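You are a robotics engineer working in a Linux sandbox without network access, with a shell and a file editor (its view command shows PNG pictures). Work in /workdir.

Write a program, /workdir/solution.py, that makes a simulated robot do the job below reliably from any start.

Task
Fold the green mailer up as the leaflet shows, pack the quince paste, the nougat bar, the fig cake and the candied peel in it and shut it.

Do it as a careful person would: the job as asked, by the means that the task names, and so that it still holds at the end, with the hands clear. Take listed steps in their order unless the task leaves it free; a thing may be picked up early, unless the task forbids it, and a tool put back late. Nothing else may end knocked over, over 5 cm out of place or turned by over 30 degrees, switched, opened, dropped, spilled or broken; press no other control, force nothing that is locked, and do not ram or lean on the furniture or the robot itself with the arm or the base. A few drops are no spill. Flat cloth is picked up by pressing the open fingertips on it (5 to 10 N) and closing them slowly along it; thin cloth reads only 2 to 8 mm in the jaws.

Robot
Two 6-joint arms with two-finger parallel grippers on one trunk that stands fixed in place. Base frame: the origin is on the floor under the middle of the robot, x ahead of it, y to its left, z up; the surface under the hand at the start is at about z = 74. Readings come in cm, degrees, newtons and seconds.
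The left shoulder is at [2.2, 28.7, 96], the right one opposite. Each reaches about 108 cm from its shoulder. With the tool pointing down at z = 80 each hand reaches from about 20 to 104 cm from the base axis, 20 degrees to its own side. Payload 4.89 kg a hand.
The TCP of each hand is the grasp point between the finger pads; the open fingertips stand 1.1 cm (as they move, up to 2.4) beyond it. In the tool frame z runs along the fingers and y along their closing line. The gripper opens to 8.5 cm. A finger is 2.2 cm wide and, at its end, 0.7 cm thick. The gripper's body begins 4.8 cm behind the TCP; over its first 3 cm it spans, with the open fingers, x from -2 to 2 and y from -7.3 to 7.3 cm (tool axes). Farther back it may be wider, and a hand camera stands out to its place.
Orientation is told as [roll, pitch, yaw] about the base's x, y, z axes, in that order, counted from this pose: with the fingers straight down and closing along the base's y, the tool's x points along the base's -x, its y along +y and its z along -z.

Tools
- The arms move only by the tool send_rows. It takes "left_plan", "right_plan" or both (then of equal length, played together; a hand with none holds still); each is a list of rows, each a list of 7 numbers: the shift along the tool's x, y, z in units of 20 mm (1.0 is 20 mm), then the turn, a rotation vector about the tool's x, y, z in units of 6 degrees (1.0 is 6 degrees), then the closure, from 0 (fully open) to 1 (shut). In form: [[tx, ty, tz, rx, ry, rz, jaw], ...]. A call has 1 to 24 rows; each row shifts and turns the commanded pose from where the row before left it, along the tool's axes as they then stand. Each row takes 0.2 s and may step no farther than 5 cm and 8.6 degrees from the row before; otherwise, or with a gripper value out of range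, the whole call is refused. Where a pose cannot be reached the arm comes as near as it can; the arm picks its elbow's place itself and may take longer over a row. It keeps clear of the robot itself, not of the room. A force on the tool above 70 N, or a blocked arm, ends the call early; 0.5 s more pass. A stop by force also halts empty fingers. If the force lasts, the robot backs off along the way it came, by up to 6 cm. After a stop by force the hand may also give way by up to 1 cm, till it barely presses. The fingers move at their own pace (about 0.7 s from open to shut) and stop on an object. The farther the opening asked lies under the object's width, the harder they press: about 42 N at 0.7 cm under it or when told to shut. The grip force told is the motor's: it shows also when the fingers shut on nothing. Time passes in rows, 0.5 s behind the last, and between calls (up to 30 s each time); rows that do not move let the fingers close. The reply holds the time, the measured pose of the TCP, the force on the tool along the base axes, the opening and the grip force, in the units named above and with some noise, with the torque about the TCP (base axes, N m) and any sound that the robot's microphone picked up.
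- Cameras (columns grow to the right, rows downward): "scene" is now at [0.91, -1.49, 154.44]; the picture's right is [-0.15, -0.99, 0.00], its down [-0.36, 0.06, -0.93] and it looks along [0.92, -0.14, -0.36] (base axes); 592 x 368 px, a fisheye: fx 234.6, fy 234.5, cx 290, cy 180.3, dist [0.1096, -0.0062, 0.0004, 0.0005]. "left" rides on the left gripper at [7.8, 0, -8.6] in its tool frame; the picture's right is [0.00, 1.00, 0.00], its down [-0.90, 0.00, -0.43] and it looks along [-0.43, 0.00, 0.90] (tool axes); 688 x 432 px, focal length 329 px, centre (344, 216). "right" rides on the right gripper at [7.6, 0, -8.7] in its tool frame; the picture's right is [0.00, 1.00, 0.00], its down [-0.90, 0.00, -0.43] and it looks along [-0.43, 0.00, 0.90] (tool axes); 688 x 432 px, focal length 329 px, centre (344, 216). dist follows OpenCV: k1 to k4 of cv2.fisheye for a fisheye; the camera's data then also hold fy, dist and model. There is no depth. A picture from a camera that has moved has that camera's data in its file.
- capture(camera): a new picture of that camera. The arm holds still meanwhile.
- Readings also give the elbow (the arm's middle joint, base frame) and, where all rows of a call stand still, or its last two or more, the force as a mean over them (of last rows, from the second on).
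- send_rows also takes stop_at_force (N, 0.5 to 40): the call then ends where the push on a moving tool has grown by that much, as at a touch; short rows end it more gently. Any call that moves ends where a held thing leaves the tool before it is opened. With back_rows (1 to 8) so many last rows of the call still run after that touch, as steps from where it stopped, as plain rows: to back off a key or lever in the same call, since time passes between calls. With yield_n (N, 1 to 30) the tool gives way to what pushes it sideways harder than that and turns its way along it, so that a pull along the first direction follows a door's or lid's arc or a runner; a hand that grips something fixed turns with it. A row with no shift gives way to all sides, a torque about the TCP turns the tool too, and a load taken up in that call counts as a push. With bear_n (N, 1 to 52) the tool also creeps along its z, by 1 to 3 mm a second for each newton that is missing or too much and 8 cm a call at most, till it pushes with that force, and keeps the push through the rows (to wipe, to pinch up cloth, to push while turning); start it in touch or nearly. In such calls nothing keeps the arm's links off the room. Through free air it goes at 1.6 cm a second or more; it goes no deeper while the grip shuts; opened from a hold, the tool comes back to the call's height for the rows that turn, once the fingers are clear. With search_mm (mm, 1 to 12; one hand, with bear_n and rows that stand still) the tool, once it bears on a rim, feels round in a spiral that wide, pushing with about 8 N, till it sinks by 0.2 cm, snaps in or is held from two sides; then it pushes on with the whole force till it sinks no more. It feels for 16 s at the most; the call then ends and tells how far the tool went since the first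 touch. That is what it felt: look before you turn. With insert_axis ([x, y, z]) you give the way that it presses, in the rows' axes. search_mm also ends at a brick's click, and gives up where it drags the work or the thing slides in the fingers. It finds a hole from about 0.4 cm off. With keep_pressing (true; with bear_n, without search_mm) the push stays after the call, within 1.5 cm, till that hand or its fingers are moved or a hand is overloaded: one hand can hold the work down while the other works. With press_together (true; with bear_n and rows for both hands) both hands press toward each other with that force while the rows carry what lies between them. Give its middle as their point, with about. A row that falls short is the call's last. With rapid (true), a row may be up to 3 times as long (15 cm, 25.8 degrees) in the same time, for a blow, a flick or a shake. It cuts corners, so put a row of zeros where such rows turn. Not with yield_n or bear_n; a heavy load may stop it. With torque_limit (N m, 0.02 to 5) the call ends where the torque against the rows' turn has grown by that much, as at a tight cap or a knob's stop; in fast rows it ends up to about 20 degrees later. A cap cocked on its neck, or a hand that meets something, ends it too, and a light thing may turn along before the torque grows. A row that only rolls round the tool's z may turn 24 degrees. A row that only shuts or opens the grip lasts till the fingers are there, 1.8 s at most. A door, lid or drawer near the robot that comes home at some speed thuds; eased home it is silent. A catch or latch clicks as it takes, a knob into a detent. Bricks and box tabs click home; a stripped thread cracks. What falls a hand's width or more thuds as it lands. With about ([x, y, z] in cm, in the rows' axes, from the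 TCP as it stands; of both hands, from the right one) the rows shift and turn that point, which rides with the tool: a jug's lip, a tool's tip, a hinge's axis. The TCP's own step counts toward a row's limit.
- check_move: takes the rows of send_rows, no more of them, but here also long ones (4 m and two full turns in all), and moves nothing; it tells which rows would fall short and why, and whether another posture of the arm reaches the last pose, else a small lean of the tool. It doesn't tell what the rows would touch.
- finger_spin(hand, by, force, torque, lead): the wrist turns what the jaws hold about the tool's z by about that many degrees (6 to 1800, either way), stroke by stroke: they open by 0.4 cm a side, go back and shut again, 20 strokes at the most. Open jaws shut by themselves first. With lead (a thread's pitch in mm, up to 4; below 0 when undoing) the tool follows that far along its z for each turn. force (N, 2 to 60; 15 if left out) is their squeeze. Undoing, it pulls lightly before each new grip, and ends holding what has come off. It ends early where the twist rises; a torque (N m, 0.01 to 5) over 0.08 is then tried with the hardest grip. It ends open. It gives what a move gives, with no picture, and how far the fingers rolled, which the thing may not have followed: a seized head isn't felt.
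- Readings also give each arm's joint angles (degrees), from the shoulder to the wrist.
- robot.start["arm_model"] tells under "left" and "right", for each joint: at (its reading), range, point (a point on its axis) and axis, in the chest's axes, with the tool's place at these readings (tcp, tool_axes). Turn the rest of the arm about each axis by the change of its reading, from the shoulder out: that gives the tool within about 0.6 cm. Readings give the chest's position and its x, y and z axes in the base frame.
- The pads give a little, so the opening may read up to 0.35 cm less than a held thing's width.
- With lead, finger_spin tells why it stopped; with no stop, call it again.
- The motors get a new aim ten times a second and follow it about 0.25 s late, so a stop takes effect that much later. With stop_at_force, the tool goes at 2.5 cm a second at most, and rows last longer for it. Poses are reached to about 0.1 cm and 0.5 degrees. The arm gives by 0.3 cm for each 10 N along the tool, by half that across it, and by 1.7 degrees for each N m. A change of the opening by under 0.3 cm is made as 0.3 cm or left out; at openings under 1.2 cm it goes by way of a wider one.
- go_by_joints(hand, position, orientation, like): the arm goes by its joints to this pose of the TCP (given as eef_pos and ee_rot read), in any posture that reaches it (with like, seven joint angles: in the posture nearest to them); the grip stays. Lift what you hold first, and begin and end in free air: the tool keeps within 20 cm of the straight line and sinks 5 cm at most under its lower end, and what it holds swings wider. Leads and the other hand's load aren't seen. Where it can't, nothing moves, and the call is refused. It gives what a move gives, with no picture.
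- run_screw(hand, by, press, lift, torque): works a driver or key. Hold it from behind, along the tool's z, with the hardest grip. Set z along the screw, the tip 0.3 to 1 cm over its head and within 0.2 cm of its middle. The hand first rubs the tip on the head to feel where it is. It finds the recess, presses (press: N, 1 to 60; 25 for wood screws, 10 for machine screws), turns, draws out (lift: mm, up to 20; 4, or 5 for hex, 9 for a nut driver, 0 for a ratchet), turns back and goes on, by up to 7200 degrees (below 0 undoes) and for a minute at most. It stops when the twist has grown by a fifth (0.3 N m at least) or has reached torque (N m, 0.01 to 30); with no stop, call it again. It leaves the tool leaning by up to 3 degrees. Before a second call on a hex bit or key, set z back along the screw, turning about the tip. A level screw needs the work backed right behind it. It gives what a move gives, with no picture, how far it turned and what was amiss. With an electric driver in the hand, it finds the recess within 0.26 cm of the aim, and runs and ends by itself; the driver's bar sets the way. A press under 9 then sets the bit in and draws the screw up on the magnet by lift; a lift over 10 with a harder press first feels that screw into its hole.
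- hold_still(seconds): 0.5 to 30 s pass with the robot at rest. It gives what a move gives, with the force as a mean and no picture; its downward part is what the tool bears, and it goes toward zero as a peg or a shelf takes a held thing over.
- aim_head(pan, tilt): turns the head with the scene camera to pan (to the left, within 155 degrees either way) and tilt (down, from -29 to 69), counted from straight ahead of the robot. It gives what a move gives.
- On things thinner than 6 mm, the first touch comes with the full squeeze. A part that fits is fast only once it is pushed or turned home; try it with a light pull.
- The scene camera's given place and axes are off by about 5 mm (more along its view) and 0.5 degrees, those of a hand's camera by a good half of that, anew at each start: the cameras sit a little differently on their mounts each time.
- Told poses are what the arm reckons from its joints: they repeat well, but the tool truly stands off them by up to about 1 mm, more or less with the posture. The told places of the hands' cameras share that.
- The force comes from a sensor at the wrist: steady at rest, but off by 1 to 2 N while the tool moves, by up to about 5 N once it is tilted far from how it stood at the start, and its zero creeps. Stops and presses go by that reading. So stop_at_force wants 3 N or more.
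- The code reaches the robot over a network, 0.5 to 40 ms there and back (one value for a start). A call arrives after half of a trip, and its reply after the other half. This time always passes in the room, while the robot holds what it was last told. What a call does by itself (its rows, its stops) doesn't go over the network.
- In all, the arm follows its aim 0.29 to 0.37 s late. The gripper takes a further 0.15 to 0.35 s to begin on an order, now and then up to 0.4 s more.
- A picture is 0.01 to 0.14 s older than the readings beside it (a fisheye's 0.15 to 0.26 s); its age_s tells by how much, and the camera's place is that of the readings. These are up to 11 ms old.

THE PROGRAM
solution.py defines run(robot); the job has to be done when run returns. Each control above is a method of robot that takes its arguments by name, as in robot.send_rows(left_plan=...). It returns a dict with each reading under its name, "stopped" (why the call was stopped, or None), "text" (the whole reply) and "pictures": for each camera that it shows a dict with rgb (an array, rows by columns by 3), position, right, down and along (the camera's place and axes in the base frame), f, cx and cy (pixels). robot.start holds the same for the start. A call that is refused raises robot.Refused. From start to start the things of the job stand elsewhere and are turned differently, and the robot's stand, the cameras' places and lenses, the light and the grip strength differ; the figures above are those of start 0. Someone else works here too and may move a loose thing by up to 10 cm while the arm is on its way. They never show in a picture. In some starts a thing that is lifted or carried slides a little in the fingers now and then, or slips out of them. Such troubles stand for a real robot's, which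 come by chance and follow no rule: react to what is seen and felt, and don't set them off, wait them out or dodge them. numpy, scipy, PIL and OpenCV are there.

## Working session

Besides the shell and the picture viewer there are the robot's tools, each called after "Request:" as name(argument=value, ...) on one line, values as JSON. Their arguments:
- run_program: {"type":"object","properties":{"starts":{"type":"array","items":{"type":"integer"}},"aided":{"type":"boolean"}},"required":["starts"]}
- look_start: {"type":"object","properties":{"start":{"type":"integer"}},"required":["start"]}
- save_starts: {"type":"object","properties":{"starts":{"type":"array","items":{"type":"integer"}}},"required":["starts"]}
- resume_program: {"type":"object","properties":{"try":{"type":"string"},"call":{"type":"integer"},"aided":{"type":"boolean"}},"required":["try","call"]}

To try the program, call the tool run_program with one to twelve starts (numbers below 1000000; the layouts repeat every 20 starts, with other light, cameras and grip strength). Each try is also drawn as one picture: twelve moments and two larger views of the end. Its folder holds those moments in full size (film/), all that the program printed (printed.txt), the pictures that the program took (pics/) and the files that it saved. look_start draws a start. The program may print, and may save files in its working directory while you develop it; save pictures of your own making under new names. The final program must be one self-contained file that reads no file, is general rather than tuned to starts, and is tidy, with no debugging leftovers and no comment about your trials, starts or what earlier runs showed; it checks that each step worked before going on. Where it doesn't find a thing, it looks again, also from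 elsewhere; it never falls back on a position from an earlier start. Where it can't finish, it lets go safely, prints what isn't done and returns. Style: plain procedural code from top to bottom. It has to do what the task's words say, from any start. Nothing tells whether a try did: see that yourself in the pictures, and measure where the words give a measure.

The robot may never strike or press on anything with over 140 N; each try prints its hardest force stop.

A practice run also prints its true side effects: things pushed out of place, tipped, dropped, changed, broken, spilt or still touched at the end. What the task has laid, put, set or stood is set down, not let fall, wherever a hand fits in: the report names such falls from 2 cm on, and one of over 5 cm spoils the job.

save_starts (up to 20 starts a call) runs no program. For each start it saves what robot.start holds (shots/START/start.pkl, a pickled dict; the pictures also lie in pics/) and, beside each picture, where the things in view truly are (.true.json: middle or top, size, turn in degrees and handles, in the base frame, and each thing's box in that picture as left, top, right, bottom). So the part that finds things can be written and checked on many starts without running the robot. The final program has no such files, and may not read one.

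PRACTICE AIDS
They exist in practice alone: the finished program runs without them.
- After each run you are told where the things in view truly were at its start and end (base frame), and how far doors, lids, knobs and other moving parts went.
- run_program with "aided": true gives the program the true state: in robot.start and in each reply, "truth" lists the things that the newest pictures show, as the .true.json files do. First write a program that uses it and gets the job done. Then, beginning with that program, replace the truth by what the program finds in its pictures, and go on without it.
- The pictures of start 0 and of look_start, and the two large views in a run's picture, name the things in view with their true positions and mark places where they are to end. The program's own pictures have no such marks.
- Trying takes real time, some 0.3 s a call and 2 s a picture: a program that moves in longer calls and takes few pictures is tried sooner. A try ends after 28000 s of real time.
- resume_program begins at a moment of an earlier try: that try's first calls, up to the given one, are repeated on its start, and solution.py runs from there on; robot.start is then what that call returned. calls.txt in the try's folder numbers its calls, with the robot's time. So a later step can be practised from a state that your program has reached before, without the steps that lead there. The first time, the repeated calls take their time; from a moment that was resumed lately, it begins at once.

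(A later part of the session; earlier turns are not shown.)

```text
truly, at the start (base frame, cm): green mailer middle [65.8, 8.8, 74.1], turned -96.0 degrees; quince paste middle [62.2, 42.5, 74.9], turned 165.0 degrees; green mailer inside top [66.2, 8.8, 74.3], turned -96.0 degrees; nougat bar middle [83.1, 28.2, 74.8], turned 66.0 degrees; fig cake middle [56.4, -20.1, 74.9], turned -91.0 degrees; candied peel middle [61.3, -30.5, 74.8], turned 104.0 degrees; green mailer right inner wall middle [63.7, -10.2, 74.1], turned to 0.0 degrees (shut 90.0, open 0.0); green mailer right wall top middle [64.0, -7.1, 74.1], turned to 0.0 degrees (shut 90.0, open 0.0); green mailer right front ear middle [56.1, -2.2, 74.1], turned to -0.0 degrees (shut 90.0, open 0.0); green mailer right outer wall middle [64.4, -3.8, 74.1], turned to -0.0 degrees (shut 90.0, open 0.0); green mailer right back ear middle [72.9, -4.0, 74.1], turned to 0.0 degrees (shut 90.0, open 0.0); green mailer left front ear middle [58.8, 21.7, 74.1], turned to -0.0 degrees (shut 90.0, open 0.0); green mailer left inner wall middle [67.9, 27.9, 74.1], turned to 0.0 degrees (shut 90.0, open 0.0); green mailer left wall top middle [67.6, 24.7, 74.1], turned to 0.0 degrees (shut 90.0, open 0.0); green mailer front wall middle [57.3, 9.8, 74.1], turned to 0.0 degrees (shut 90.0, open 0.0); green mailer left outer wall middle [67.2, 21.5, 74.1], turned to -0.0 degrees (shut 90.0, open 0.0)
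truly, at the end (base frame, cm): green mailer right wall top middle [58.3, -9.3, 80.0], turned to 90.2 degrees (shut 90.0, open 0.0); green mailer left wall top middle [57.9, 9.7, 80.0], turned to 89.7 degrees (shut 90.0, open 0.0); green mailer right lid wing middle [58.3, -8.4, 77.6], turned to 92.7 degrees (shut 90.0, open 0.0); green mailer left lid wing middle [58.0, 8.8, 77.6], turned to 92.9 degrees (shut 90.0, open 0.0); green mailer right outer wall middle [58.3, -9.6, 77.1], turned to 89.5 degrees (shut 90.0, open 0.0); green mailer left outer wall middle [57.9, 10.1, 77.1], turned to 89.5 degrees (shut 90.0, open 0.0); green mailer right inner wall middle [58.3, -8.9, 77.1], turned to 89.1 degrees (shut 90.0, open 0.0); green mailer left inner wall middle [58.0, 9.3, 77.1], turned to 89.6 degrees (shut 90.0, open 0.0); green mailer lid middle [58.1, 0.2, 79.7], turned to 91.1 degrees (shut 90.0, open 0.0); green mailer front wall middle [52.4, 0.1, 77.0], turned to 89.1 degrees (shut 90.0, open 0.0); green mailer tuck flap middle [52.7, 0.1, 76.9], turned to 88.5 degrees (shut 90.0, open 0.0); green mailer back wall middle [63.7, 0.3, 77.1], turned to 91.3 degrees (shut 90.0, open 0.0)
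truly, parts that move: green mailer right inner wall turns from 90 (shut) to 0 (open) degrees: 0 at the start, 0 to 109.9 on the way, 89.1 at the end; green mailer right wall top turns from 90 (shut) to 0 (open) degrees: 0 at the start, 0 to 99.5 on the way, 90.2 at the end; green mailer right front ear turns from 90 (shut) to 0 (open) degrees: -0 at the start, -19.6 to 146.9 on the way, 89.5 at the end; green mailer right outer wall turns from 90 (shut) to 0 (open) degrees: -0 at the start, -0 to 90.4 on the way, 89.5 at the end; green mailer right back ear turns from 90 (shut) to 0 (open) degrees: 0 at the start, -47.8 to 146.6 on the way, 89.5 at the end; green mailer left front ear turns from 90 (shut) to 0 (open) degrees: -0 at the start, -19.6 to 147.4 on the way, 89.5 at the end; green mailer left inner wall turns from 90 (shut) to 0 (open) degrees: 0 at the start, 0 to 110.7 on the way, 89.6 at the end; green mailer left wall top turns from 90 (shut) to 0 (open) degrees: 0 at the start, -0.7 to 94 on the way, 89.7 at the end
The mailer is folded, packed and shut.

start 611: the program ran to its end; ended at 883 s after 393 calls; force stops 0; side effects: none; picture: runs/092_start611/film.png
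truly, at the start (base frame, cm): green mailer middle [74.6, -6.3, 74.1], turned 96.0 degrees; quince paste middle [88.6, 13.7, 74.9], turned -25.0 degrees; green mailer inside top [74.2, -6.3, 74.3], turned 96.0 degrees; nougat bar middle [75.3, 23.7, 74.8], turned -43.0 degrees; fig cake middle [66.4, -48.5, 74.9], turned -54.0 degrees; candied peel middle [88.5, -32.6, 74.8], turned 165.0 degrees; green mailer right inner wall middle [72.6, 12.8, 74.1], turned to 0.0 degrees (shut 90.0, open 0.0); green mailer left inner wall middle [76.7, -25.3, 74.1], turned to 0.0 degrees (shut 90.0, open 0.0); green mailer right wall top middle [72.9, 9.6, 74.1], turned to 0.0 degrees (shut 90.0, open 0.0); green mailer right back ear middle [65.0, 4.7, 74.1], turned to 0.0 degrees (shut 90.0, open 0.0); green mailer left wall top middle [76.4, -22.2, 74.1], turned to 0.0 degrees (shut 90.0, open 0.0); green mailer left back ear middle [67.6, -19.1, 74.1], turned to 0.0 degrees (shut 90.0, open 0.0); green mailer right lid wing middle [56.5, 2.7, 74.1], turned to 0.0 degrees (shut 90.0, open 0.0); green mailer right outer wall middle [73.3, 6.4, 74.1], turned to -0.0 degrees (shut 90.0, open 0.0); green mailer left lid wing middle [58.9, -18.9, 74.1], turned to 0.0 degrees (shut 90.0, open 0.0); green mailer left outer wall middle [76.0, -19.0, 74.1], turned to -0.0 degrees (shut 90.0, open 0.0)
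truly, at the end (base frame, cm): green mailer right wall top middle [57.8, -9.4, 80.0], turned to 86.9 degrees (shut 90.0, open 0.0); green mailer left wall top middle [58.5, 9.7, 79.9], turned to 92.8 degrees (shut 90.0, open 0.0); green mailer right lid wing middle [57.9, -8.5, 77.6], turned to 92.0 degrees (shut 90.0, open 0.0); green mailer left lid wing middle [58.5, 8.7, 77.6], turned to 93.5 degrees (shut 90.0, open 0.0); green mailer left outer wall middle [58.6, 10.0, 77.1], turned to 89.5 degrees (shut 90.0, open 0.0); green mailer right outer wall middle [57.8, -9.7, 77.1], turned to 89.5 degrees (shut 90.0, open 0.0); green mailer right inner wall middle [57.8, -9.0, 77.1], turned to 92.4 degrees (shut 90.0, open 0.0); green mailer left inner wall middle [58.5, 9.3, 77.1], turned to 86.5 degrees (shut 90.0, open 0.0); green mailer lid middle [58.2, 0.1, 79.8], turned to 90.7 degrees (shut 90.0, open 0.0); green mailer tuck flap middle [52.8, 0.3, 77.0], turned to 88.9 degrees (shut 90.0, open 0.0); green mailer front wall middle [52.5, 0.4, 77.0], turned to 89.1 degrees (shut 90.0, open 0.0); green mailer back wall middle [63.8, -0.1, 77.1], turned to 91.3 degrees (shut 90.0, open 0.0)
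truly, parts that move: green mailer right inner wall turns from 90 (shut) to 0 (open) degrees: 0 at the start, 0 to 109.3 on the way, 92.4 at the end; green mailer left inner wall turns from 90 (shut) to 0 (open) degrees: 0 at the start, 0 to 108.7 on the way, 86.5 at the end; green mailer right wall top turns from 90 (shut) to 0 (open) degrees: 0 at the start, 0 to 99.6 on the way, 86.9 at the end; green mailer right back ear turns from 90 (shut) to 0 (open) degrees: 0 at the start, -48.9 to 143.5 on the way, 89.5 at the end; green mailer left wall top turns from 90 (shut) to 0 (open) degrees: 0 at the start, -0.7 to 97.4 on the way, 92.8 at the end; green mailer left back ear turns from 90 (shut) to 0 (open) degrees: 0 at the start, -48.9 to 148.2 on the way, 89.5 at the end; green mailer right lid wing turns from 90 (shut) to 0 (open) degrees: 0 at the start, 0 to 156.9 on the way, 92 at the end; green mailer right outer wall turns from 90 (shut) to 0 (open) degrees: -0 at the start, -0 to 90.4 on the way, 89.5 at the end
The mailer is folded, packed and shut.

start 613: the program ran to its end; ended at 828 s after 381 calls; force stops 0; side effects: none; picture: runs/092_start613/film.png
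truly, at the start (base frame, cm): green mailer middle [68.5, 16.2, 74.1], turned -58.0 degrees; quince paste middle [55.1, 39.9, 74.9], turned 74.0 degrees; green mailer inside top [68.8, 16.4, 74.3], turned -58.0 degrees; nougat bar middle [83.2, 48.9, 74.8], turned -63.0 degrees; fig cake middle [72.0, -30.1, 74.9], turned -157.0 degrees; candied peel middle [78.3, -14.8, 74.8], turned -150.0 degrees; green mailer left inner wall middle [58.4, 32.5, 74.1], turned to 0.0 degrees (shut 90.0, open 0.0); green mailer left wall top middle [60.1, 29.8, 74.1], turned to 0.0 degrees (shut 90.0, open 0.0); green mailer left front ear middle [55.0, 22.0, 74.1], turned to -0.0 degrees (shut 90.0, open 0.0); green mailer left outer wall middle [61.8, 27.0, 74.1], turned to -0.0 degrees (shut 90.0, open 0.0); green mailer left back ear middle [69.3, 30.8, 74.1], turned to 0.0 degrees (shut 90.0, open 0.0); green mailer front wall middle [61.2, 11.7, 74.1], turned to 0.0 degrees (shut 90.0, open 0.0); green mailer right front ear middle [67.6, 1.6, 74.1], turned to -0.0 degrees (shut 90.0, open 0.0); green mailer back wall middle [75.8, 20.7, 74.1], turned to -0.0 degrees (shut 90.0, open 0.0); green mailer left lid wing middle [77.3, 34.4, 74.1], turned to 0.0 degrees (shut 90.0, open 0.0); green mailer right outer wall middle [75.2, 5.4, 74.1], turned to -0.0 degrees (shut 90.0, open 0.0)
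truly, at the end (base frame, cm): green mailer right wall top middle [58.9, -9.4, 79.9], turned to 90.6 degrees (shut 90.0, open 0.0); green mailer left wall top middle [58.1, 9.7, 80.0], turned to 89.8 degrees (shut 90.0, open 0.0); green mailer right lid wing middle [58.9, -8.4, 77.6], turned to 92.4 degrees (shut 90.0, open 0.0); green mailer left lid wing middle [58.2, 8.7, 77.6], turned to 93.4 degrees (shut 90.0, open 0.0); green mailer right outer wall middle [58.9, -9.7, 77.1], turned to 89.5 degrees (shut 90.0, open 0.0); green mailer left outer wall middle [58.1, 10.0, 77.1], turned to 89.5 degrees (shut 90.0, open 0.0); green mailer right inner wall middle [58.9, -9.0, 77.1], turned to 88.7 degrees (shut 90.0, open 0.0); green mailer left inner wall middle [58.1, 9.3, 77.1], turned to 89.5 degrees (shut 90.0, open 0.0); green mailer lid middle [58.5, 0.2, 79.7], turned to 91.1 degrees (shut 90.0, open 0.0); green mailer front wall middle [52.8, -0.1, 77.0], turned to 89.1 degrees (shut 90.0, open 0.0); green mailer tuck flap middle [53.1, -0.1, 76.9], turned to 88.5 degrees (shut 90.0, open 0.0); green mailer back wall middle [64.1, 0.4, 77.1], turned to 91.3 degrees (shut 90.0, open 0.0)
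truly, parts that move: green mailer left inner wall turns from 90 (shut) to 0 (open) degrees: 0 at the start, 0 to 110 on the way, 89.5 at the end; green mailer left wall top turns from 90 (shut) to 0 (open) degrees: 0 at the start, -0.7 to 94.7 on the way, 89.8 at the end; green mailer left front ear turns from 90 (shut) to 0 (open) degrees: -0 at the start, -22.9 to 146.9 on the way, 89.5 at the end; green mailer left outer wall turns from 90 (shut) to 0 (open) degrees: -0 at the start, -0.1 to 90.4 on the way, 89.5 at the end; green mailer left back ear turns from 90 (shut) to 0 (open) degrees: 0 at the start, -48.7 to 146.3 on the way, 89.5 at the end; green mailer front wall turns from 90 (shut) to 0 (open) degrees: 0 at the start, 0 to 144.6 on the way, 89.1 at the end; green mailer right front ear turns from 90 (shut) to 0 (open) degrees: -0 at the start, -22.9 to 148 on the way, 89.5 at the end; green mailer back wall turns from 90 (shut) to 0 (open) degrees: -0 at the start, -0 to 153.2 on the way, 91.3 at the end
The mailer is folded, packed and shut.
```

```bash
cd /workdir && cmp main.py solution.py && wc -l solution.py && ls runs | grep '^092' && cat runs/092_start604/printed.txt | head -80
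```

```text
1221 solution.py
092_start600
092_start602
092_start603
092_start604
092_start605
092_start606
092_start607
092_start608
092_start609
092_start610
092_start611
092_start613
Backing off: stopped in row 2 (right hand): the force on the tool passed its limit at 70 N (the readings are from after the stop); the commanded pose is now the measured one
The mailer is folded, packed and shut.
```

```bash
cd /workdir && cat > /tmp/mont.py <<'EOF'
import glob
from PIL import Image, ImageDraw
ds=sorted(glob.glob('runs/092_*'))
W,H=330,280
im=Image.new('RGB',(W*4,H*3))
for i,d in enumerate(ds):
    fs=sorted(glob.glob(d+'/pics/*_right.png'))
    p=Image.open(fs[-4]).convert('RGB').crop((170,60,500,340))
    ImageDraw.Draw(p).text((4,4),d.split('_')[-1],fill=(255,0,0))
    im.paste(p,((i%4)*W,(i//4)*H))
im.save('pics/a.png')
EOF
python3 /tmp/mont.py
```

```text
(no output)
```

View /workdir/pics/a.png

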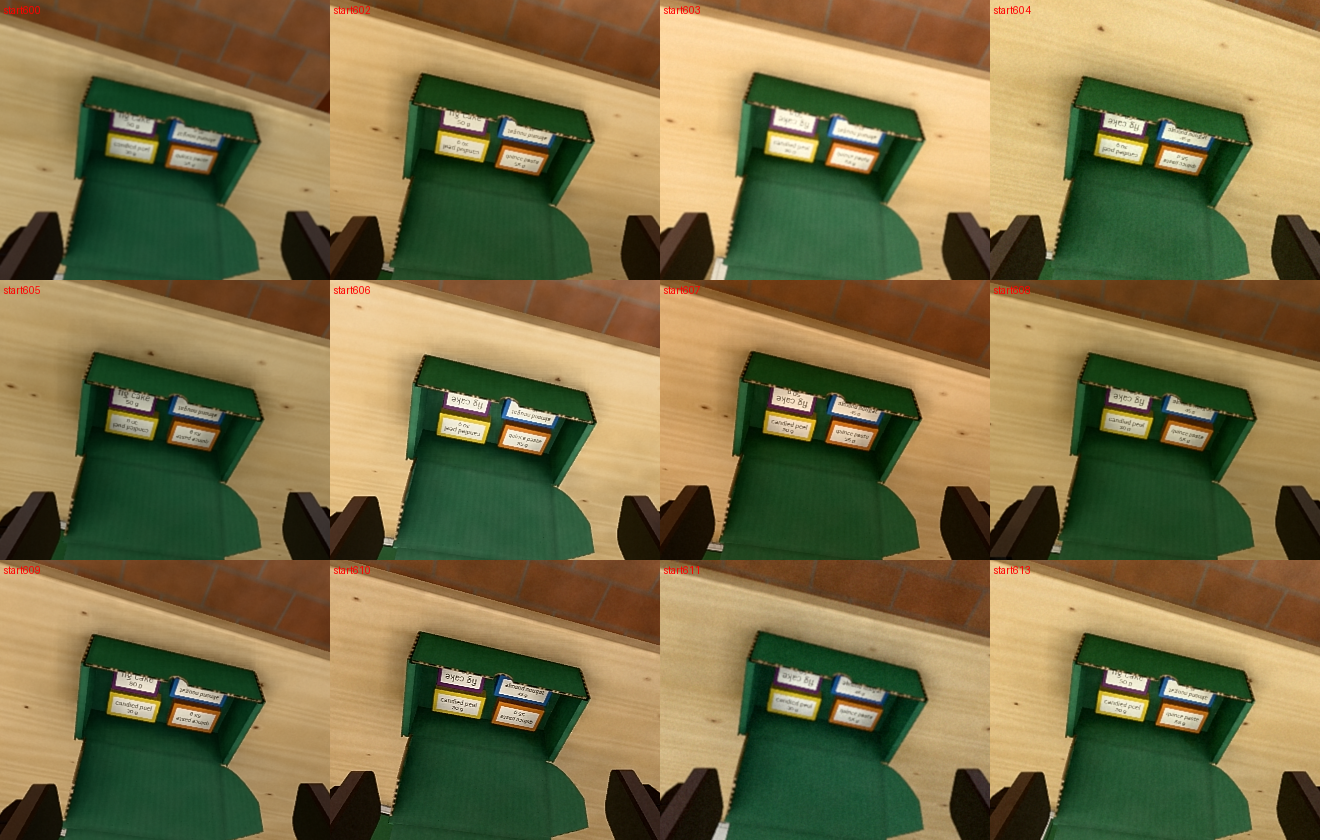

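```bash
cd /workdir && head -60 runs/092_start604/calls.txt; ls runs/092_start604 runs/092_start604/pics | head -100
```

```text
1 2.3 s send_rows
2 2.3 s capture
3 2.3 s capture
4 4.6 s send_rows
5 4.6 s capture
6 4.7 s capture
7 7.5 s send_rows
8 7.5 s capture
9 7.5 s capture
10 11.0 s send_rows
11 11.0 s capture
12 11.1 s capture
13 16.0 s send_rows
14 16.1 s capture
15 16.1 s capture
16 18.4 s send_rows
17 18.4 s capture
18 18.4 s capture
19 22.4 s send_rows
20 22.4 s capture
21 23.7 s send_rows
22 25.4 s send_rows
23 27.6 s send_rows
24 28.9 s send_rows
25 31.7 s send_rows
26 33.8 s send_rows
27 35.8 s send_rows
28 37.1 s send_rows
29 38.5 s send_rows
30 41.8 s send_rows
31 41.8 s capture
32 43.1 s send_rows
33 44.7 s send_rows
34 47.0 s send_rows
35 48.2 s send_rows
36 50.2 s send_rows
37 52.2 s send_rows
38 54.5 s send_rows
39 55.7 s send_rows
40 57.1 s send_rows
41 62.2 s send_rows
42 62.2 s capture
43 63.6 s send_rows
44 65.3 s send_rows
45 67.5 s send_rows
46 68.8 s send_rows
47 70.4 s send_rows
48 72.5 s send_rows
49 74.5 s send_rows
50 75.8 s send_rows
51 77.2 s send_rows
52 80.5 s send_rows
53 80.5 s capture
54 80.5 s capture
55 82.8 s send_rows
56 82.8 s capture
57 82.9 s capture
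58 86.5 s send_rows
59 86.5 s capture
60 86.5 s capture
runs/092_start604:
calls.txt
film
film.png
pics
printed.txt
solution.py

runs/092_start604/pics:
000_left.json
000_left.png
000_right.json
000_right.png
000_scene.json
000_scene.png
002_right.json
002_right.png
003_left.json
003_left.png
005_right.json
005_right.png
006_left.json
006_left.png
009_right.json
009_right.png
010_left.json
010_left.png
012_right.json
012_right.png
013_left.json
013_left.png
016_right.json
016_right.png
017_left.json
017_left.png
019_right.json
019_right.png
020_left.json
020_left.png
023_left.json
023_left.png
037_right.json
037_right.png
051_left.json
051_left.png
065_right.json
065_right.png
066_left.json
066_left.png
068_right.json
068_right.png
069_left.json
069_left.png
072_right.json
072_right.png
073_left.json
073_left.png
084_right.json
084_right.png
085_left.json
085_left.png
094_right.json
094_right.png
095_left.json
095_left.png
120_right.json
120_right.png
121_left.json
121_left.png
138_right.json
138_right.png
139_left.json
139_left.png
149_right.json
149_right.png
150_left.json
150_left.png
167_right.json
167_right.png
168_left.json
168_left.png
188_right.json
188_right.png
189_left.json
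189_left.png
209_right.json
209_right.png
210_left.json
210_left.png
247_right.json
247_right.png
248_left.json
248_left.png
285_right.json
285_right.png
286_left.json
286_left.png
290_left.json
290_left.png
302_right.json
```

```bash
cd /workdir && sed -n 1,420p solution.py
```

```text
"""Fold the green mailer, pack the four sweets in it and shut it.

Lengths are in cm and angles in degrees. The mailer's own frame has u to the right along the front wall,
v from the front wall to the lid and w up, with its origin on the table under the middle of the floor panel.
Work on one side is written for the right side (side = 1) and mirrored for the left (side = -1).
"""
import re
from contextlib import suppress
from itertools import product

import cv2
import numpy as np
from scipy import ndimage
from scipy.spatial.transform import Rotation

U, V, W = np.eye(3)
TABLE = 74.0
OPEN = 8.5
HAND = {1: 'right', -1: 'left'}
SHOULDERS = np.array([(2.2, -28.7), (2.2, 28.7)])

# Tool axes with the fingers straight down, named after the side on which the hand camera stands.
CAMERA_FRONT = np.array([-V, -U, -W]).T
CAMERA_OUTSIDE = np.array([U, -V, -W]).T

# Length, width and height of each carton, and its range of hue and least saturation where the table looks like WOOD.
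SWEETS = {
    'quince paste': ((6.2, 4.0, 1.8), (23, 35), 0.65),
    'candied peel': ((6.4, 3.8, 1.7), (41, 55), 0.65),
    'fig cake': ((5.6, 4.2, 1.8), (295, 350), 0.3),
    'nougat bar': ((7.0, 3.4, 1.7), (195, 230), 0.3),
}
WOOD = np.array([200, 165, 110])

state = {}


class Trouble(Exception):
    """A step could not be carried out."""


# ---------------------------------------------------------------- geometry

def vec(*values):
    return np.array(values, float)


def sin(angle):
    return np.sin(np.radians(angle))


def cos(angle):
    return np.cos(np.radians(angle))


def turn(axis, angle):
    return Rotation.from_rotvec(axis * np.radians(angle)).as_matrix()


def wrap(angle, period=360):
    return (angle + period / 2) % period - period / 2


def to_base(point, place=None):
    """A point of the mailer's frame in the base frame; place is the mailer's x, y and yaw."""
    x, y, yaw = state['place'] if place is None else place
    return vec(x, y, TABLE) + np.asarray(point, float) @ turn(W, yaw).T


def tip_length(gap):
    """How far the fingertips stand beyond the TCP at this opening."""
    return np.sqrt(5.75 ** 2 - (gap / 2 - 0.57) ** 2) - 3.32


def tip_radius(axes, direction):
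    """Half the size of the shut fingertips along a direction."""
    return 1.1 * abs(direction @ axes[:, 0]) + 0.7 * abs(direction @ axes[:, 1])


def pose(tip, axes, gap=0.0, side=1, place=None, shut_to=None):
    """The hand's pose that has the middle of the fingertips at a point of the mailer's frame.

    With shut_to, the fingertips get there once the jaws have closed to that opening.
    """
    place = state['place'] if place is None else place
    mirror = np.diag([side, 1, 1])
    axes = turn(W, place[2]) @ mirror @ axes @ np.diag([1, side, 1])
    length = tip_length(gap if shut_to is None else shut_to)
    return to_base(mirror @ np.asarray(tip, float), place) - length * axes[:, 2], axes, gap


def base_pose(tip, axes, gap=0.0, side=1):
    """As pose, in a frame that faces the robot: u is the distance to the side and v the base's x."""
    return pose(tip, axes, gap, side, place=(0, 0, -90))


def shifted(target, by=(0, 0, 0), back=0.0, gap=None):
    """A pose moved along the base's axes and drawn back along its own fingers."""
    position, axes, old_gap = target
    return position + np.asarray(by, float) - back * axes[:, 2], axes, old_gap if gap is None else gap


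# ---------------------------------------------------------------- moving the arms

def measured(side):
    reply, hand = state['reply'], HAND[side]
    axes = Rotation.from_euler('xyz', reply[hand + '_ee_rot'], degrees=True).as_matrix() @ np.diag([-1, 1, -1])
    return vec(*reply[hand + '_eef_pos']), axes


def finger_gap(side):
    return state['reply'][HAND[side] + '_finger_gap']


def holding(side):
    return state['reply'][HAND[side] + '_finger_force'] > 2.5 and finger_gap(side) > 0.15


def take_reply(reply):
    state['reply'] = reply
    state['clicks'] += sum(line.count('click') for line in reply['text'].splitlines() if line.startswith('heard'))


def wait(seconds):
    take_reply(state['robot'].hold_still(seconds=seconds))


def between(start, goal, step, swing):
    """Even steps of both hands from one pair of poses to the next."""
    spin = {s: Rotation.from_matrix(start[s][1].T @ goal[s][1]).as_rotvec() for s in HAND}
    need = max(max(np.linalg.norm(goal[s][0] - start[s][0]) / step, np.degrees(np.linalg.norm(spin[s])) / swing)
               for s in HAND)
    count = max(1, int(np.ceil(need - 1e-6)))
    return [{s: (start[s][0] + (goal[s][0] - start[s][0]) * k / count,
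                 start[s][1] @ Rotation.from_rotvec(spin[s] * k / count).as_matrix(), goal[s][2]) for s in HAND}
            for k in range(1, count + 1)]


def row(start, goal):
    shift = start[1].T @ (goal[0] - start[0]) / 2
    spin = np.degrees(Rotation.from_matrix(start[1].T @ goal[1]).as_rotvec()) / 6
    return [float(x) for x in (*shift, *spin, np.clip(1 - goal[2] / OPEN, 0, 1))]


def take_out_drift(sides):
    """Rows are relative and their errors add up: a hand that rests unloaded is where it was last told to be."""
    for side in sides:
        position, (aim, axes, gap) = measured(side)[0], state['aim'][side]
        force = np.linalg.norm(state['reply'][HAND[side] + '_contact_force'])
        if force < 3 and not holding(side) and np.linalg.norm(position - aim) < 0.4:
            state['aim'] = {**state['aim'], side: (position, axes, gap)}


def move(ways, step=4.0, swing=8.0, hold=0, touch=None, carrying=False):
    """Lead the hands, given as {side: pose or list of poses}, along their ways together.

    With touch, the move ends where it meets that force and True is returned.
    """
    ways = {s: way if isinstance(way, list) else [way] for s, way in ways.items()}
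    state['carrying'] = list(ways) if carrying else []
    todo = [state['aim']]
    for k in range(max(map(len, ways.values()))):
        goal = {s: ways[s][min(k, len(ways[s]) - 1)] if s in ways else state['aim'][s] for s in HAND}
        todo += between(todo[-1], goal, step, swing)
    todo = todo[1:] + todo[-1:] * hold
    options = {'stop_at_force': touch} if touch else {}
    while todo:
        part = [state['aim']] + todo[:24]
        plans = {HAND[s] + '_plan': [row(a[s], b[s]) for a, b in zip(part, part[1:])] for s in HAND}
        take_reply(state['robot'].send_rows(**plans, **options))
        stopped, text = state['reply']['stopped'], state['reply']['text']
        if not stopped and not re.search('out of reach|short', text):
            state['aim'], todo = part[-1], todo[24:]
            if not todo:
                take_out_drift([s for s in HAND if np.allclose(part[-2][s][0], part[-1][s][0])
                                and part[0][s][2] == part[-1][s][2]])
            continue
        found = re.search(r'row (\d+)', text)
        done = min(int(found.group(1)) if found else 1, len(part) - 1) - 1
        state['aim'] = {s: (*measured(s), todo[done][s][2]) for s in HAND}
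        if stopped and 'held thing' in stopped and not carrying:
            # Card that slides between or off the fingers is no loss: go on.
            todo = between(state['aim'], todo[done], step, swing) + todo[done + 1:]
        elif stopped and touch and 'held thing' not in stopped:
            return True
        elif not stopped and all(np.linalg.norm(state['aim'][s][0] - todo[done][s][0]) < 0.9 for s in HAND):
            # At the end of the arm's reach, a pose that is nearly met will do.
            todo = todo[done + 1:]
        else:
            raise Trouble(stopped or 'a pose is out of reach')
    return False


def set_jaws(side, gap):
    move({side: shifted(state['aim'][side], gap=gap)}, hold=4)


def look_pose(side, slant=0):
    """High beside the mailer with the hand camera on it, swung by slant toward the lid."""
    swing = turn(W, slant)
    return pose(swing @ vec(16, -1, 27), swing @ turn(V, 17) @ CAMERA_OUTSIDE, OPEN, side)


def aside(side, gap=0.0):
    """Between the look pose and the work, clear of the lid."""
    return pose((25, -3, 19), turn(V, 20) @ CAMERA_FRONT, gap, side)


# ---------------------------------------------------------------- seeing

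# The right half of the blank. Each panel has its parent, the crease it turns about (a point and the axis)
# and its outline. The floor's own angle is its tilt when the half-folded blank rocks back onto its lid.
HALF_BLANK = {
    'floor': (None, (0, 5.65), -U, [(9.83, -5.65), (9.83, 5.65)]),
    'front wall': ('floor', (0, -5.65), -U, [(9.5, -11.32), (9.5, -5.65)]),
    'back wall': ('floor', (0, 5.65), U, [(9.5, 5.65), (9.5, 11.45)]),
    'lid': ('back wall', (0, 11.45), U, [(8.7, 11.45), (8.7, 22.39)]),
    'tuck flap': ('lid', (0, 22.39), U, [(8.17, 22.39), (8.17, 25.7), (7.45, 26.9), (6.3, 27.4)]),
    '# front ear': ('front wall', (9.5, 0), -V,
                    [(9.5, -5.85), (14.57, -5.85), (14.57, -9.6), (12.1, -10.95), (9.5, -11.1)]),
    '# back ear': ('back wall', (9.5, 0), -V, [(9.5, 5.85), (14.57, 5.85), (14.57, 9.6), (12.1, 10.95), (9.5, 11.1)]),
    '# outer wall': ('floor', (9.83, 0), -V, [(9.83, -5.7), (15.64, -5.7), (15.64, 5.7), (9.83, 5.7)]),
    '# wall top': ('# outer wall', (15.64, 0), -V, [(15.64, -5.3), (16.31, -5.3), (16.31, 5.3), (15.64, 5.3)]),
    '# inner wall': ('# wall top', (16.31, 0), -V, [(16.31, -5.25), (21.72, -5.0), (21.72, 5.0), (16.31, 5.25)]),
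    '# wing': ('lid', (8.7, 0), -V,
               [(8.7, 11.75), (10, 12.2), (11.3, 13.25), (12.5, 14.75), (13.45, 16.5), (13.45, 20.05), (8.7, 21.7)]),
}


def whole_blank():
    panels = {}
    for name, (parent, point, axis, outline) in HALF_BLANK.items():
        point, outline = vec(*point, 0.15), np.array([(*corner, 0.15) for corner in outline])
        if '#' not in name:
            panels[name] = parent, point, axis, np.vstack([outline, outline[::-1] * (-1, 1, 1)])
            continue
        for side, hand in HAND.items():
            mirror = vec(side, 1, 1)
            panels[name.replace('#', hand)] = parent.replace('#', hand), point * mirror, axis * side, outline * mirror
    return panels


PANELS = whole_blank()
FLAT = dict.fromkeys(PANELS, 0.0)


def folded_panels(place, folds):
    """The outline and the normal of each panel in the base frame."""
    frames, result = {None: (turn(W, place[2]), to_base((0, 0, 0), place))}, []
    for name, (parent, point, axis, outline) in PANELS.items():
        (axes, origin), bend = frames[parent], turn(axis, folds[name])
        axes, origin = frames[name] = axes @ bend, origin + axes @ (point - bend @ point)
        result.append((origin + outline @ axes.T, axes[:, 2]))
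    return result


def capture(side):
    """A picture of this hand's camera, with masks of its green parts and of what the open fingers leave free."""
    picture = dict(state['robot'].capture(camera=HAND[side])['pictures'][HAND[side]], side=side)
    picture['smooth'] = cv2.GaussianBlur(picture['rgb'].astype(np.float32), (0, 0), 0.8)
    red, green, blue = cv2.split(picture['smooth'])
    picture['green'] = ((green > 1.15 * red + 3) & (green > blue)).astype(np.float32)
    picture['free'] = np.ones_like(red)
    finger = np.array([(1.3, 0.8), (0, 0.8), (0, 0.57), (0.4, 0.57), (0.3, 0.28), (0.31, 0.08), (0.52, 0.08),
                       (0.8, 0.33), (1.3, 0.52)])
    for sign in (1, -1):
        corners = finger * (sign, 1) * picture['f'] + (picture['cx'], picture['cy'])
        cv2.fillPoly(picture['free'], [corners.astype(np.int32)], 0)
    # What lies within the green, such as print, cut edges and cartons, tells nothing about the mailer's outline.
    joined = cv2.morphologyEx(picture['green'], cv2.MORPH_CLOSE, cv2.getStructuringElement(cv2.MORPH_ELLIPSE, (11, 11)))
    picture['telling'] = picture['free'] * (ndimage.binary_fill_holes(joined) == picture['green'])
    return picture


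def camera_frame(picture, mount=None):
    """The camera's place and axes, corrected by how it sits on its mount (a shift and a turn in its own axes)."""
    mount = state['mount'][picture['side']] if mount is None else mount
    axes = np.array([picture['right'], picture['down'], picture['along']]).T
    return picture['position'] + axes @ mount[:3], axes @ turn(mount[3:], 1)


def project(picture, points, mount=None):
    position, axes = camera_frame(picture, mount)
    local = (points - position) @ axes
    return picture['f'] * local[..., :2] / np.maximum(local[..., 2:], 1) + (picture['cx'], picture['cy'])


def on_plane(picture, pixels, height):
    position, axes = camera_frame(picture)
    local = (np.reshape(pixels, (-1, 2)) - (picture['cx'], picture['cy'])) / picture['f']
    rays = np.column_stack([local, np.ones(len(local))]) @ axes.T
    return position + rays * ((TABLE + height - position[2]) / np.minimum(rays[:, 2:], -0.01))


def from_above(picture, layer, xs, ys, height=0.0):
    """A layer of the picture as it falls on a level grid, with rows along x."""
    pixels = project(picture, np.stack(np.broadcast_arrays(xs[:, None], ys, TABLE + height), -1)).astype(np.float32)
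    return cv2.remap(picture[layer], pixels, None, cv2.INTER_LINEAR)


def misfit(pictures, place, folds, blur, mounts=None):
    """Where the mailer, drawn in this place and with these folds, differs from the green in the pictures."""
    panels, parts = folded_panels(place, folds), []
    for picture in pictures:
        mount = mounts[picture['side']] if mounts else None
        rows, columns = picture['green'].shape
        eye, size = camera_frame(picture, mount)[0], (columns // 4, rows // 4)
        drawn = np.zeros((2 * rows, 2 * columns), np.uint8)
        for outline, normal in panels:
            face = outline + 0.15 * normal * np.sign(normal @ (eye - outline[0]))
            corners = np.round((2 * project(picture, face, mount) + 0.5) * 16).astype(np.int32)
            cv2.fillPoly(drawn, [corners], 255, shift=4)
        drawn = cv2.resize(drawn, (columns, rows), interpolation=cv2.INTER_AREA) / np.float32(255)
        difference = cv2.resize((drawn - picture['green']) * picture['telling'], size, interpolation=cv2.INTER_AREA)
        parts.append(cv2.GaussianBlur(difference, (0, 0), blur).ravel())
    return np.concatenate(parts)


def settle(errors, values, nudges, stiffness, blurs=(3, 3, 1.5, 1.5, 0.7, 0.7, 0.7)):
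    """Gauss-Newton from coarse to fine; stiffness ties each value to its first guess."""
    first, values, tie = np.array(values, float), np.array(values, float), np.diag(stiffness) ** 2
    for blur in blurs:
        error = errors(values, blur)
        slopes = np.array([(errors(values + nudge, blur) - errors(values - nudge, blur)) / (2 * nudge.sum())
                           for nudge in np.diag(nudges)])
        values -= np.linalg.solve(slopes @ slopes.T + tie, slopes @ error + tie @ (values - first))
    return values


def agreement(pictures, place, folds):
    """How well the drawn mailer is covered by green, from 0 to 1."""
    missing = np.maximum(misfit(pictures, place, folds, 0.3), 0).sum()
    whole = misfit([dict(picture, green=0 * picture['green']) for picture in pictures], place, folds, 0.3).sum()
    return 1 - (missing + 100) / (whole + 100)


def find_blank(pictures):
    """The place of the flat blank: its outline is tried at every yaw on a view from above."""
    xs, ys = np.arange(0, 130.0), np.arange(-85, 85.0)
    green = sum(from_above(p, 'green', xs, ys) * from_above(p, 'free', xs, ys) for p in pictures)
    seen = sum(from_above(p, 'free', xs, ys) for p in pictures)
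    votes = ((2 * green - seen) / np.maximum(seen, 1)).astype(np.float32)
    tries = []
    for yaw in range(-180, 180, 5):
        shape = np.zeros((61, 61), np.float32)
        for outline, _ in folded_panels((30, 30, yaw), FLAT):
            cv2.fillPoly(shape, [np.round(outline[:, 1::-1]).astype(np.int32)], 1)
        _, score, _, (column, line) = cv2.minMaxLoc(cv2.matchTemplate(votes, shape, cv2.TM_CCORR))
        tries.append((score, xs[line + 30], ys[column + 30], yaw))
    place = settle(lambda place, blur: misfit(pictures, place, FLAT, blur), max(tries)[1:], (0.1, 0.1, 0.3), [0.01] * 3)
    return place if agreement(pictures, place, FLAT) > 0.9 else None


def rectangles(picture, masks, height, fill):
    """The area in pixels, place, length and width of each patch that looks like a rectangle lying over the table."""
    for mask in masks:
        for contour in cv2.findContours(mask.astype(np.uint8), cv2.RETR_LIST, cv2.CHAIN_APPROX_SIMPLE)[0]:
            hull = cv2.convexHull(contour)
            corners = on_plane(picture, hull, height)[:, :2].astype(np.float32)
            (x, y), size, yaw = cv2.minAreaRect(corners)
            if cv2.contourArea(hull) > 60 and x > state['edge'] and cv2.contourArea(corners) > fill * np.prod(size):
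                yield cv2.contourArea(hull), vec(x, y, yaw + 90 * (size[1] > size[0])), max(size), min(size)


def find_sweets(pictures, height=1.75):
    """The x, y and yaw of each carton: a white label with the carton's colour round it. The nearest view counts.

    One that has fallen near the mailer may show no label, and is then known by its colour alone.
    """
    labelled, plain = [], []
    for picture in pictures:
        red, green, blue = cv2.split(picture['smooth'])
        wood = (red > green) & (green > 1.22 * blue) & (green > 0.72 * red) & (red > 80)
        if not wood.any():
            continue
        balanced = picture['smooth'] * (WOOD / np.median(picture['smooth'][wood], axis=0)).astype(np.float32)
        hue, saturation, value = cv2.split(cv2.cvtColor(balanced, cv2.COLOR_RGB2HSV))
        coloured = {name: picture['free'] * ((low < hue) & (hue < high) & (saturation > least))
                    for name, (_, (low, high), least) in SWEETS.items()}
        pale = (saturation < 0.32) & ((hue < 130) | (saturation < 0.15))
        whites = [pale & (value > least) for least in (100, 135, 170)]
        for area, place, length, width in rectangles(picture, whites, height, 0.75):
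            rim = [(a * (length / 2 + out), b * (width / 2 + out), height) for out in (0.3, 0.5, 0.7, 0.9)
                   for t in np.linspace(-1, 1, 9) for a, b in ((t, 1), (t, -1), (1, t), (-1, t))]
            pixels = project(picture, to_base(rim, place)).astype(np.float32)[None]
            on_rim = {name: cv2.remap(layer, pixels, None, cv2.INTER_NEAREST).mean()
                      for name, layer in dict(coloured, free=picture['free']).items()}
            if 3.4 < length < 6.5 and 1.5 < width < 3.8 and on_rim['free'] == 1:
                labelled += [(area, name, place) for name in SWEETS if on_rim[name] > 0.15]
        for name in state['fallen']:
            mask = cv2.morphologyEx(coloured[name] * (value > 25), cv2.MORPH_OPEN, np.ones((3, 3)))
            plain += [(area, name, place) for area, place, length, width in rectangles(picture, [mask], 1.6, 0.55)
                      if 3 < length < 10 and 1.4 < width < 6.5 and np.hypot(*(place - state['place'])[:2]) < 32]
    return {name: place for found in (plain, labelled) for _, name, place in sorted(found, key=lambda f: f[0])}


def find_edge(pictures):
    """The x of the table's near edge, where the wood gives way to the redder floor."""
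    xs, ys, lines = np.arange(25, 75, 0.1), np.arange(-36, 37.0), []
    for picture in pictures:
        red, green, _ = cv2.split(from_above(picture, 'smooth', xs, ys))
        usable = (from_above(picture, 'free', xs, ys) > 0.99) & (green < red)
        lines.append(np.ma.array(green / (red + 1), mask=~usable))
    lines = np.ma.hstack(lines)
    seen = lines.count(axis=1) > 15
    xs, profile = xs[seen], np.ma.median(lines[seen], axis=1).filled()
    steps = np.convolve(profile, [1] * 15 + [-1] * 15, 'valid') / 15
    return xs[np.argmax(steps) + 15] if steps.max() > 0.08 else None


def guesses(name):
    """The angles to try for a crease; the three creases of a side wall are tried together."""
    if 'outer wall' not in name:
        return [{name: angle} for angle in range(-40, 91 if name == 'lid' else 161, 10)]
    names = name, name.replace('outer wall', 'wall top'), name.replace('outer', 'inner')
    sprung = [(outer, *rest) for outer in range(0, 76, 15) for rest in ((0, 0), (45, 10), (45, 40), (45, 75))]
    return [dict(zip(names, angles)) for angles in sprung + [(90, 90, 90)]]


def fit_mailer(pictures, place, folds, changed):
```

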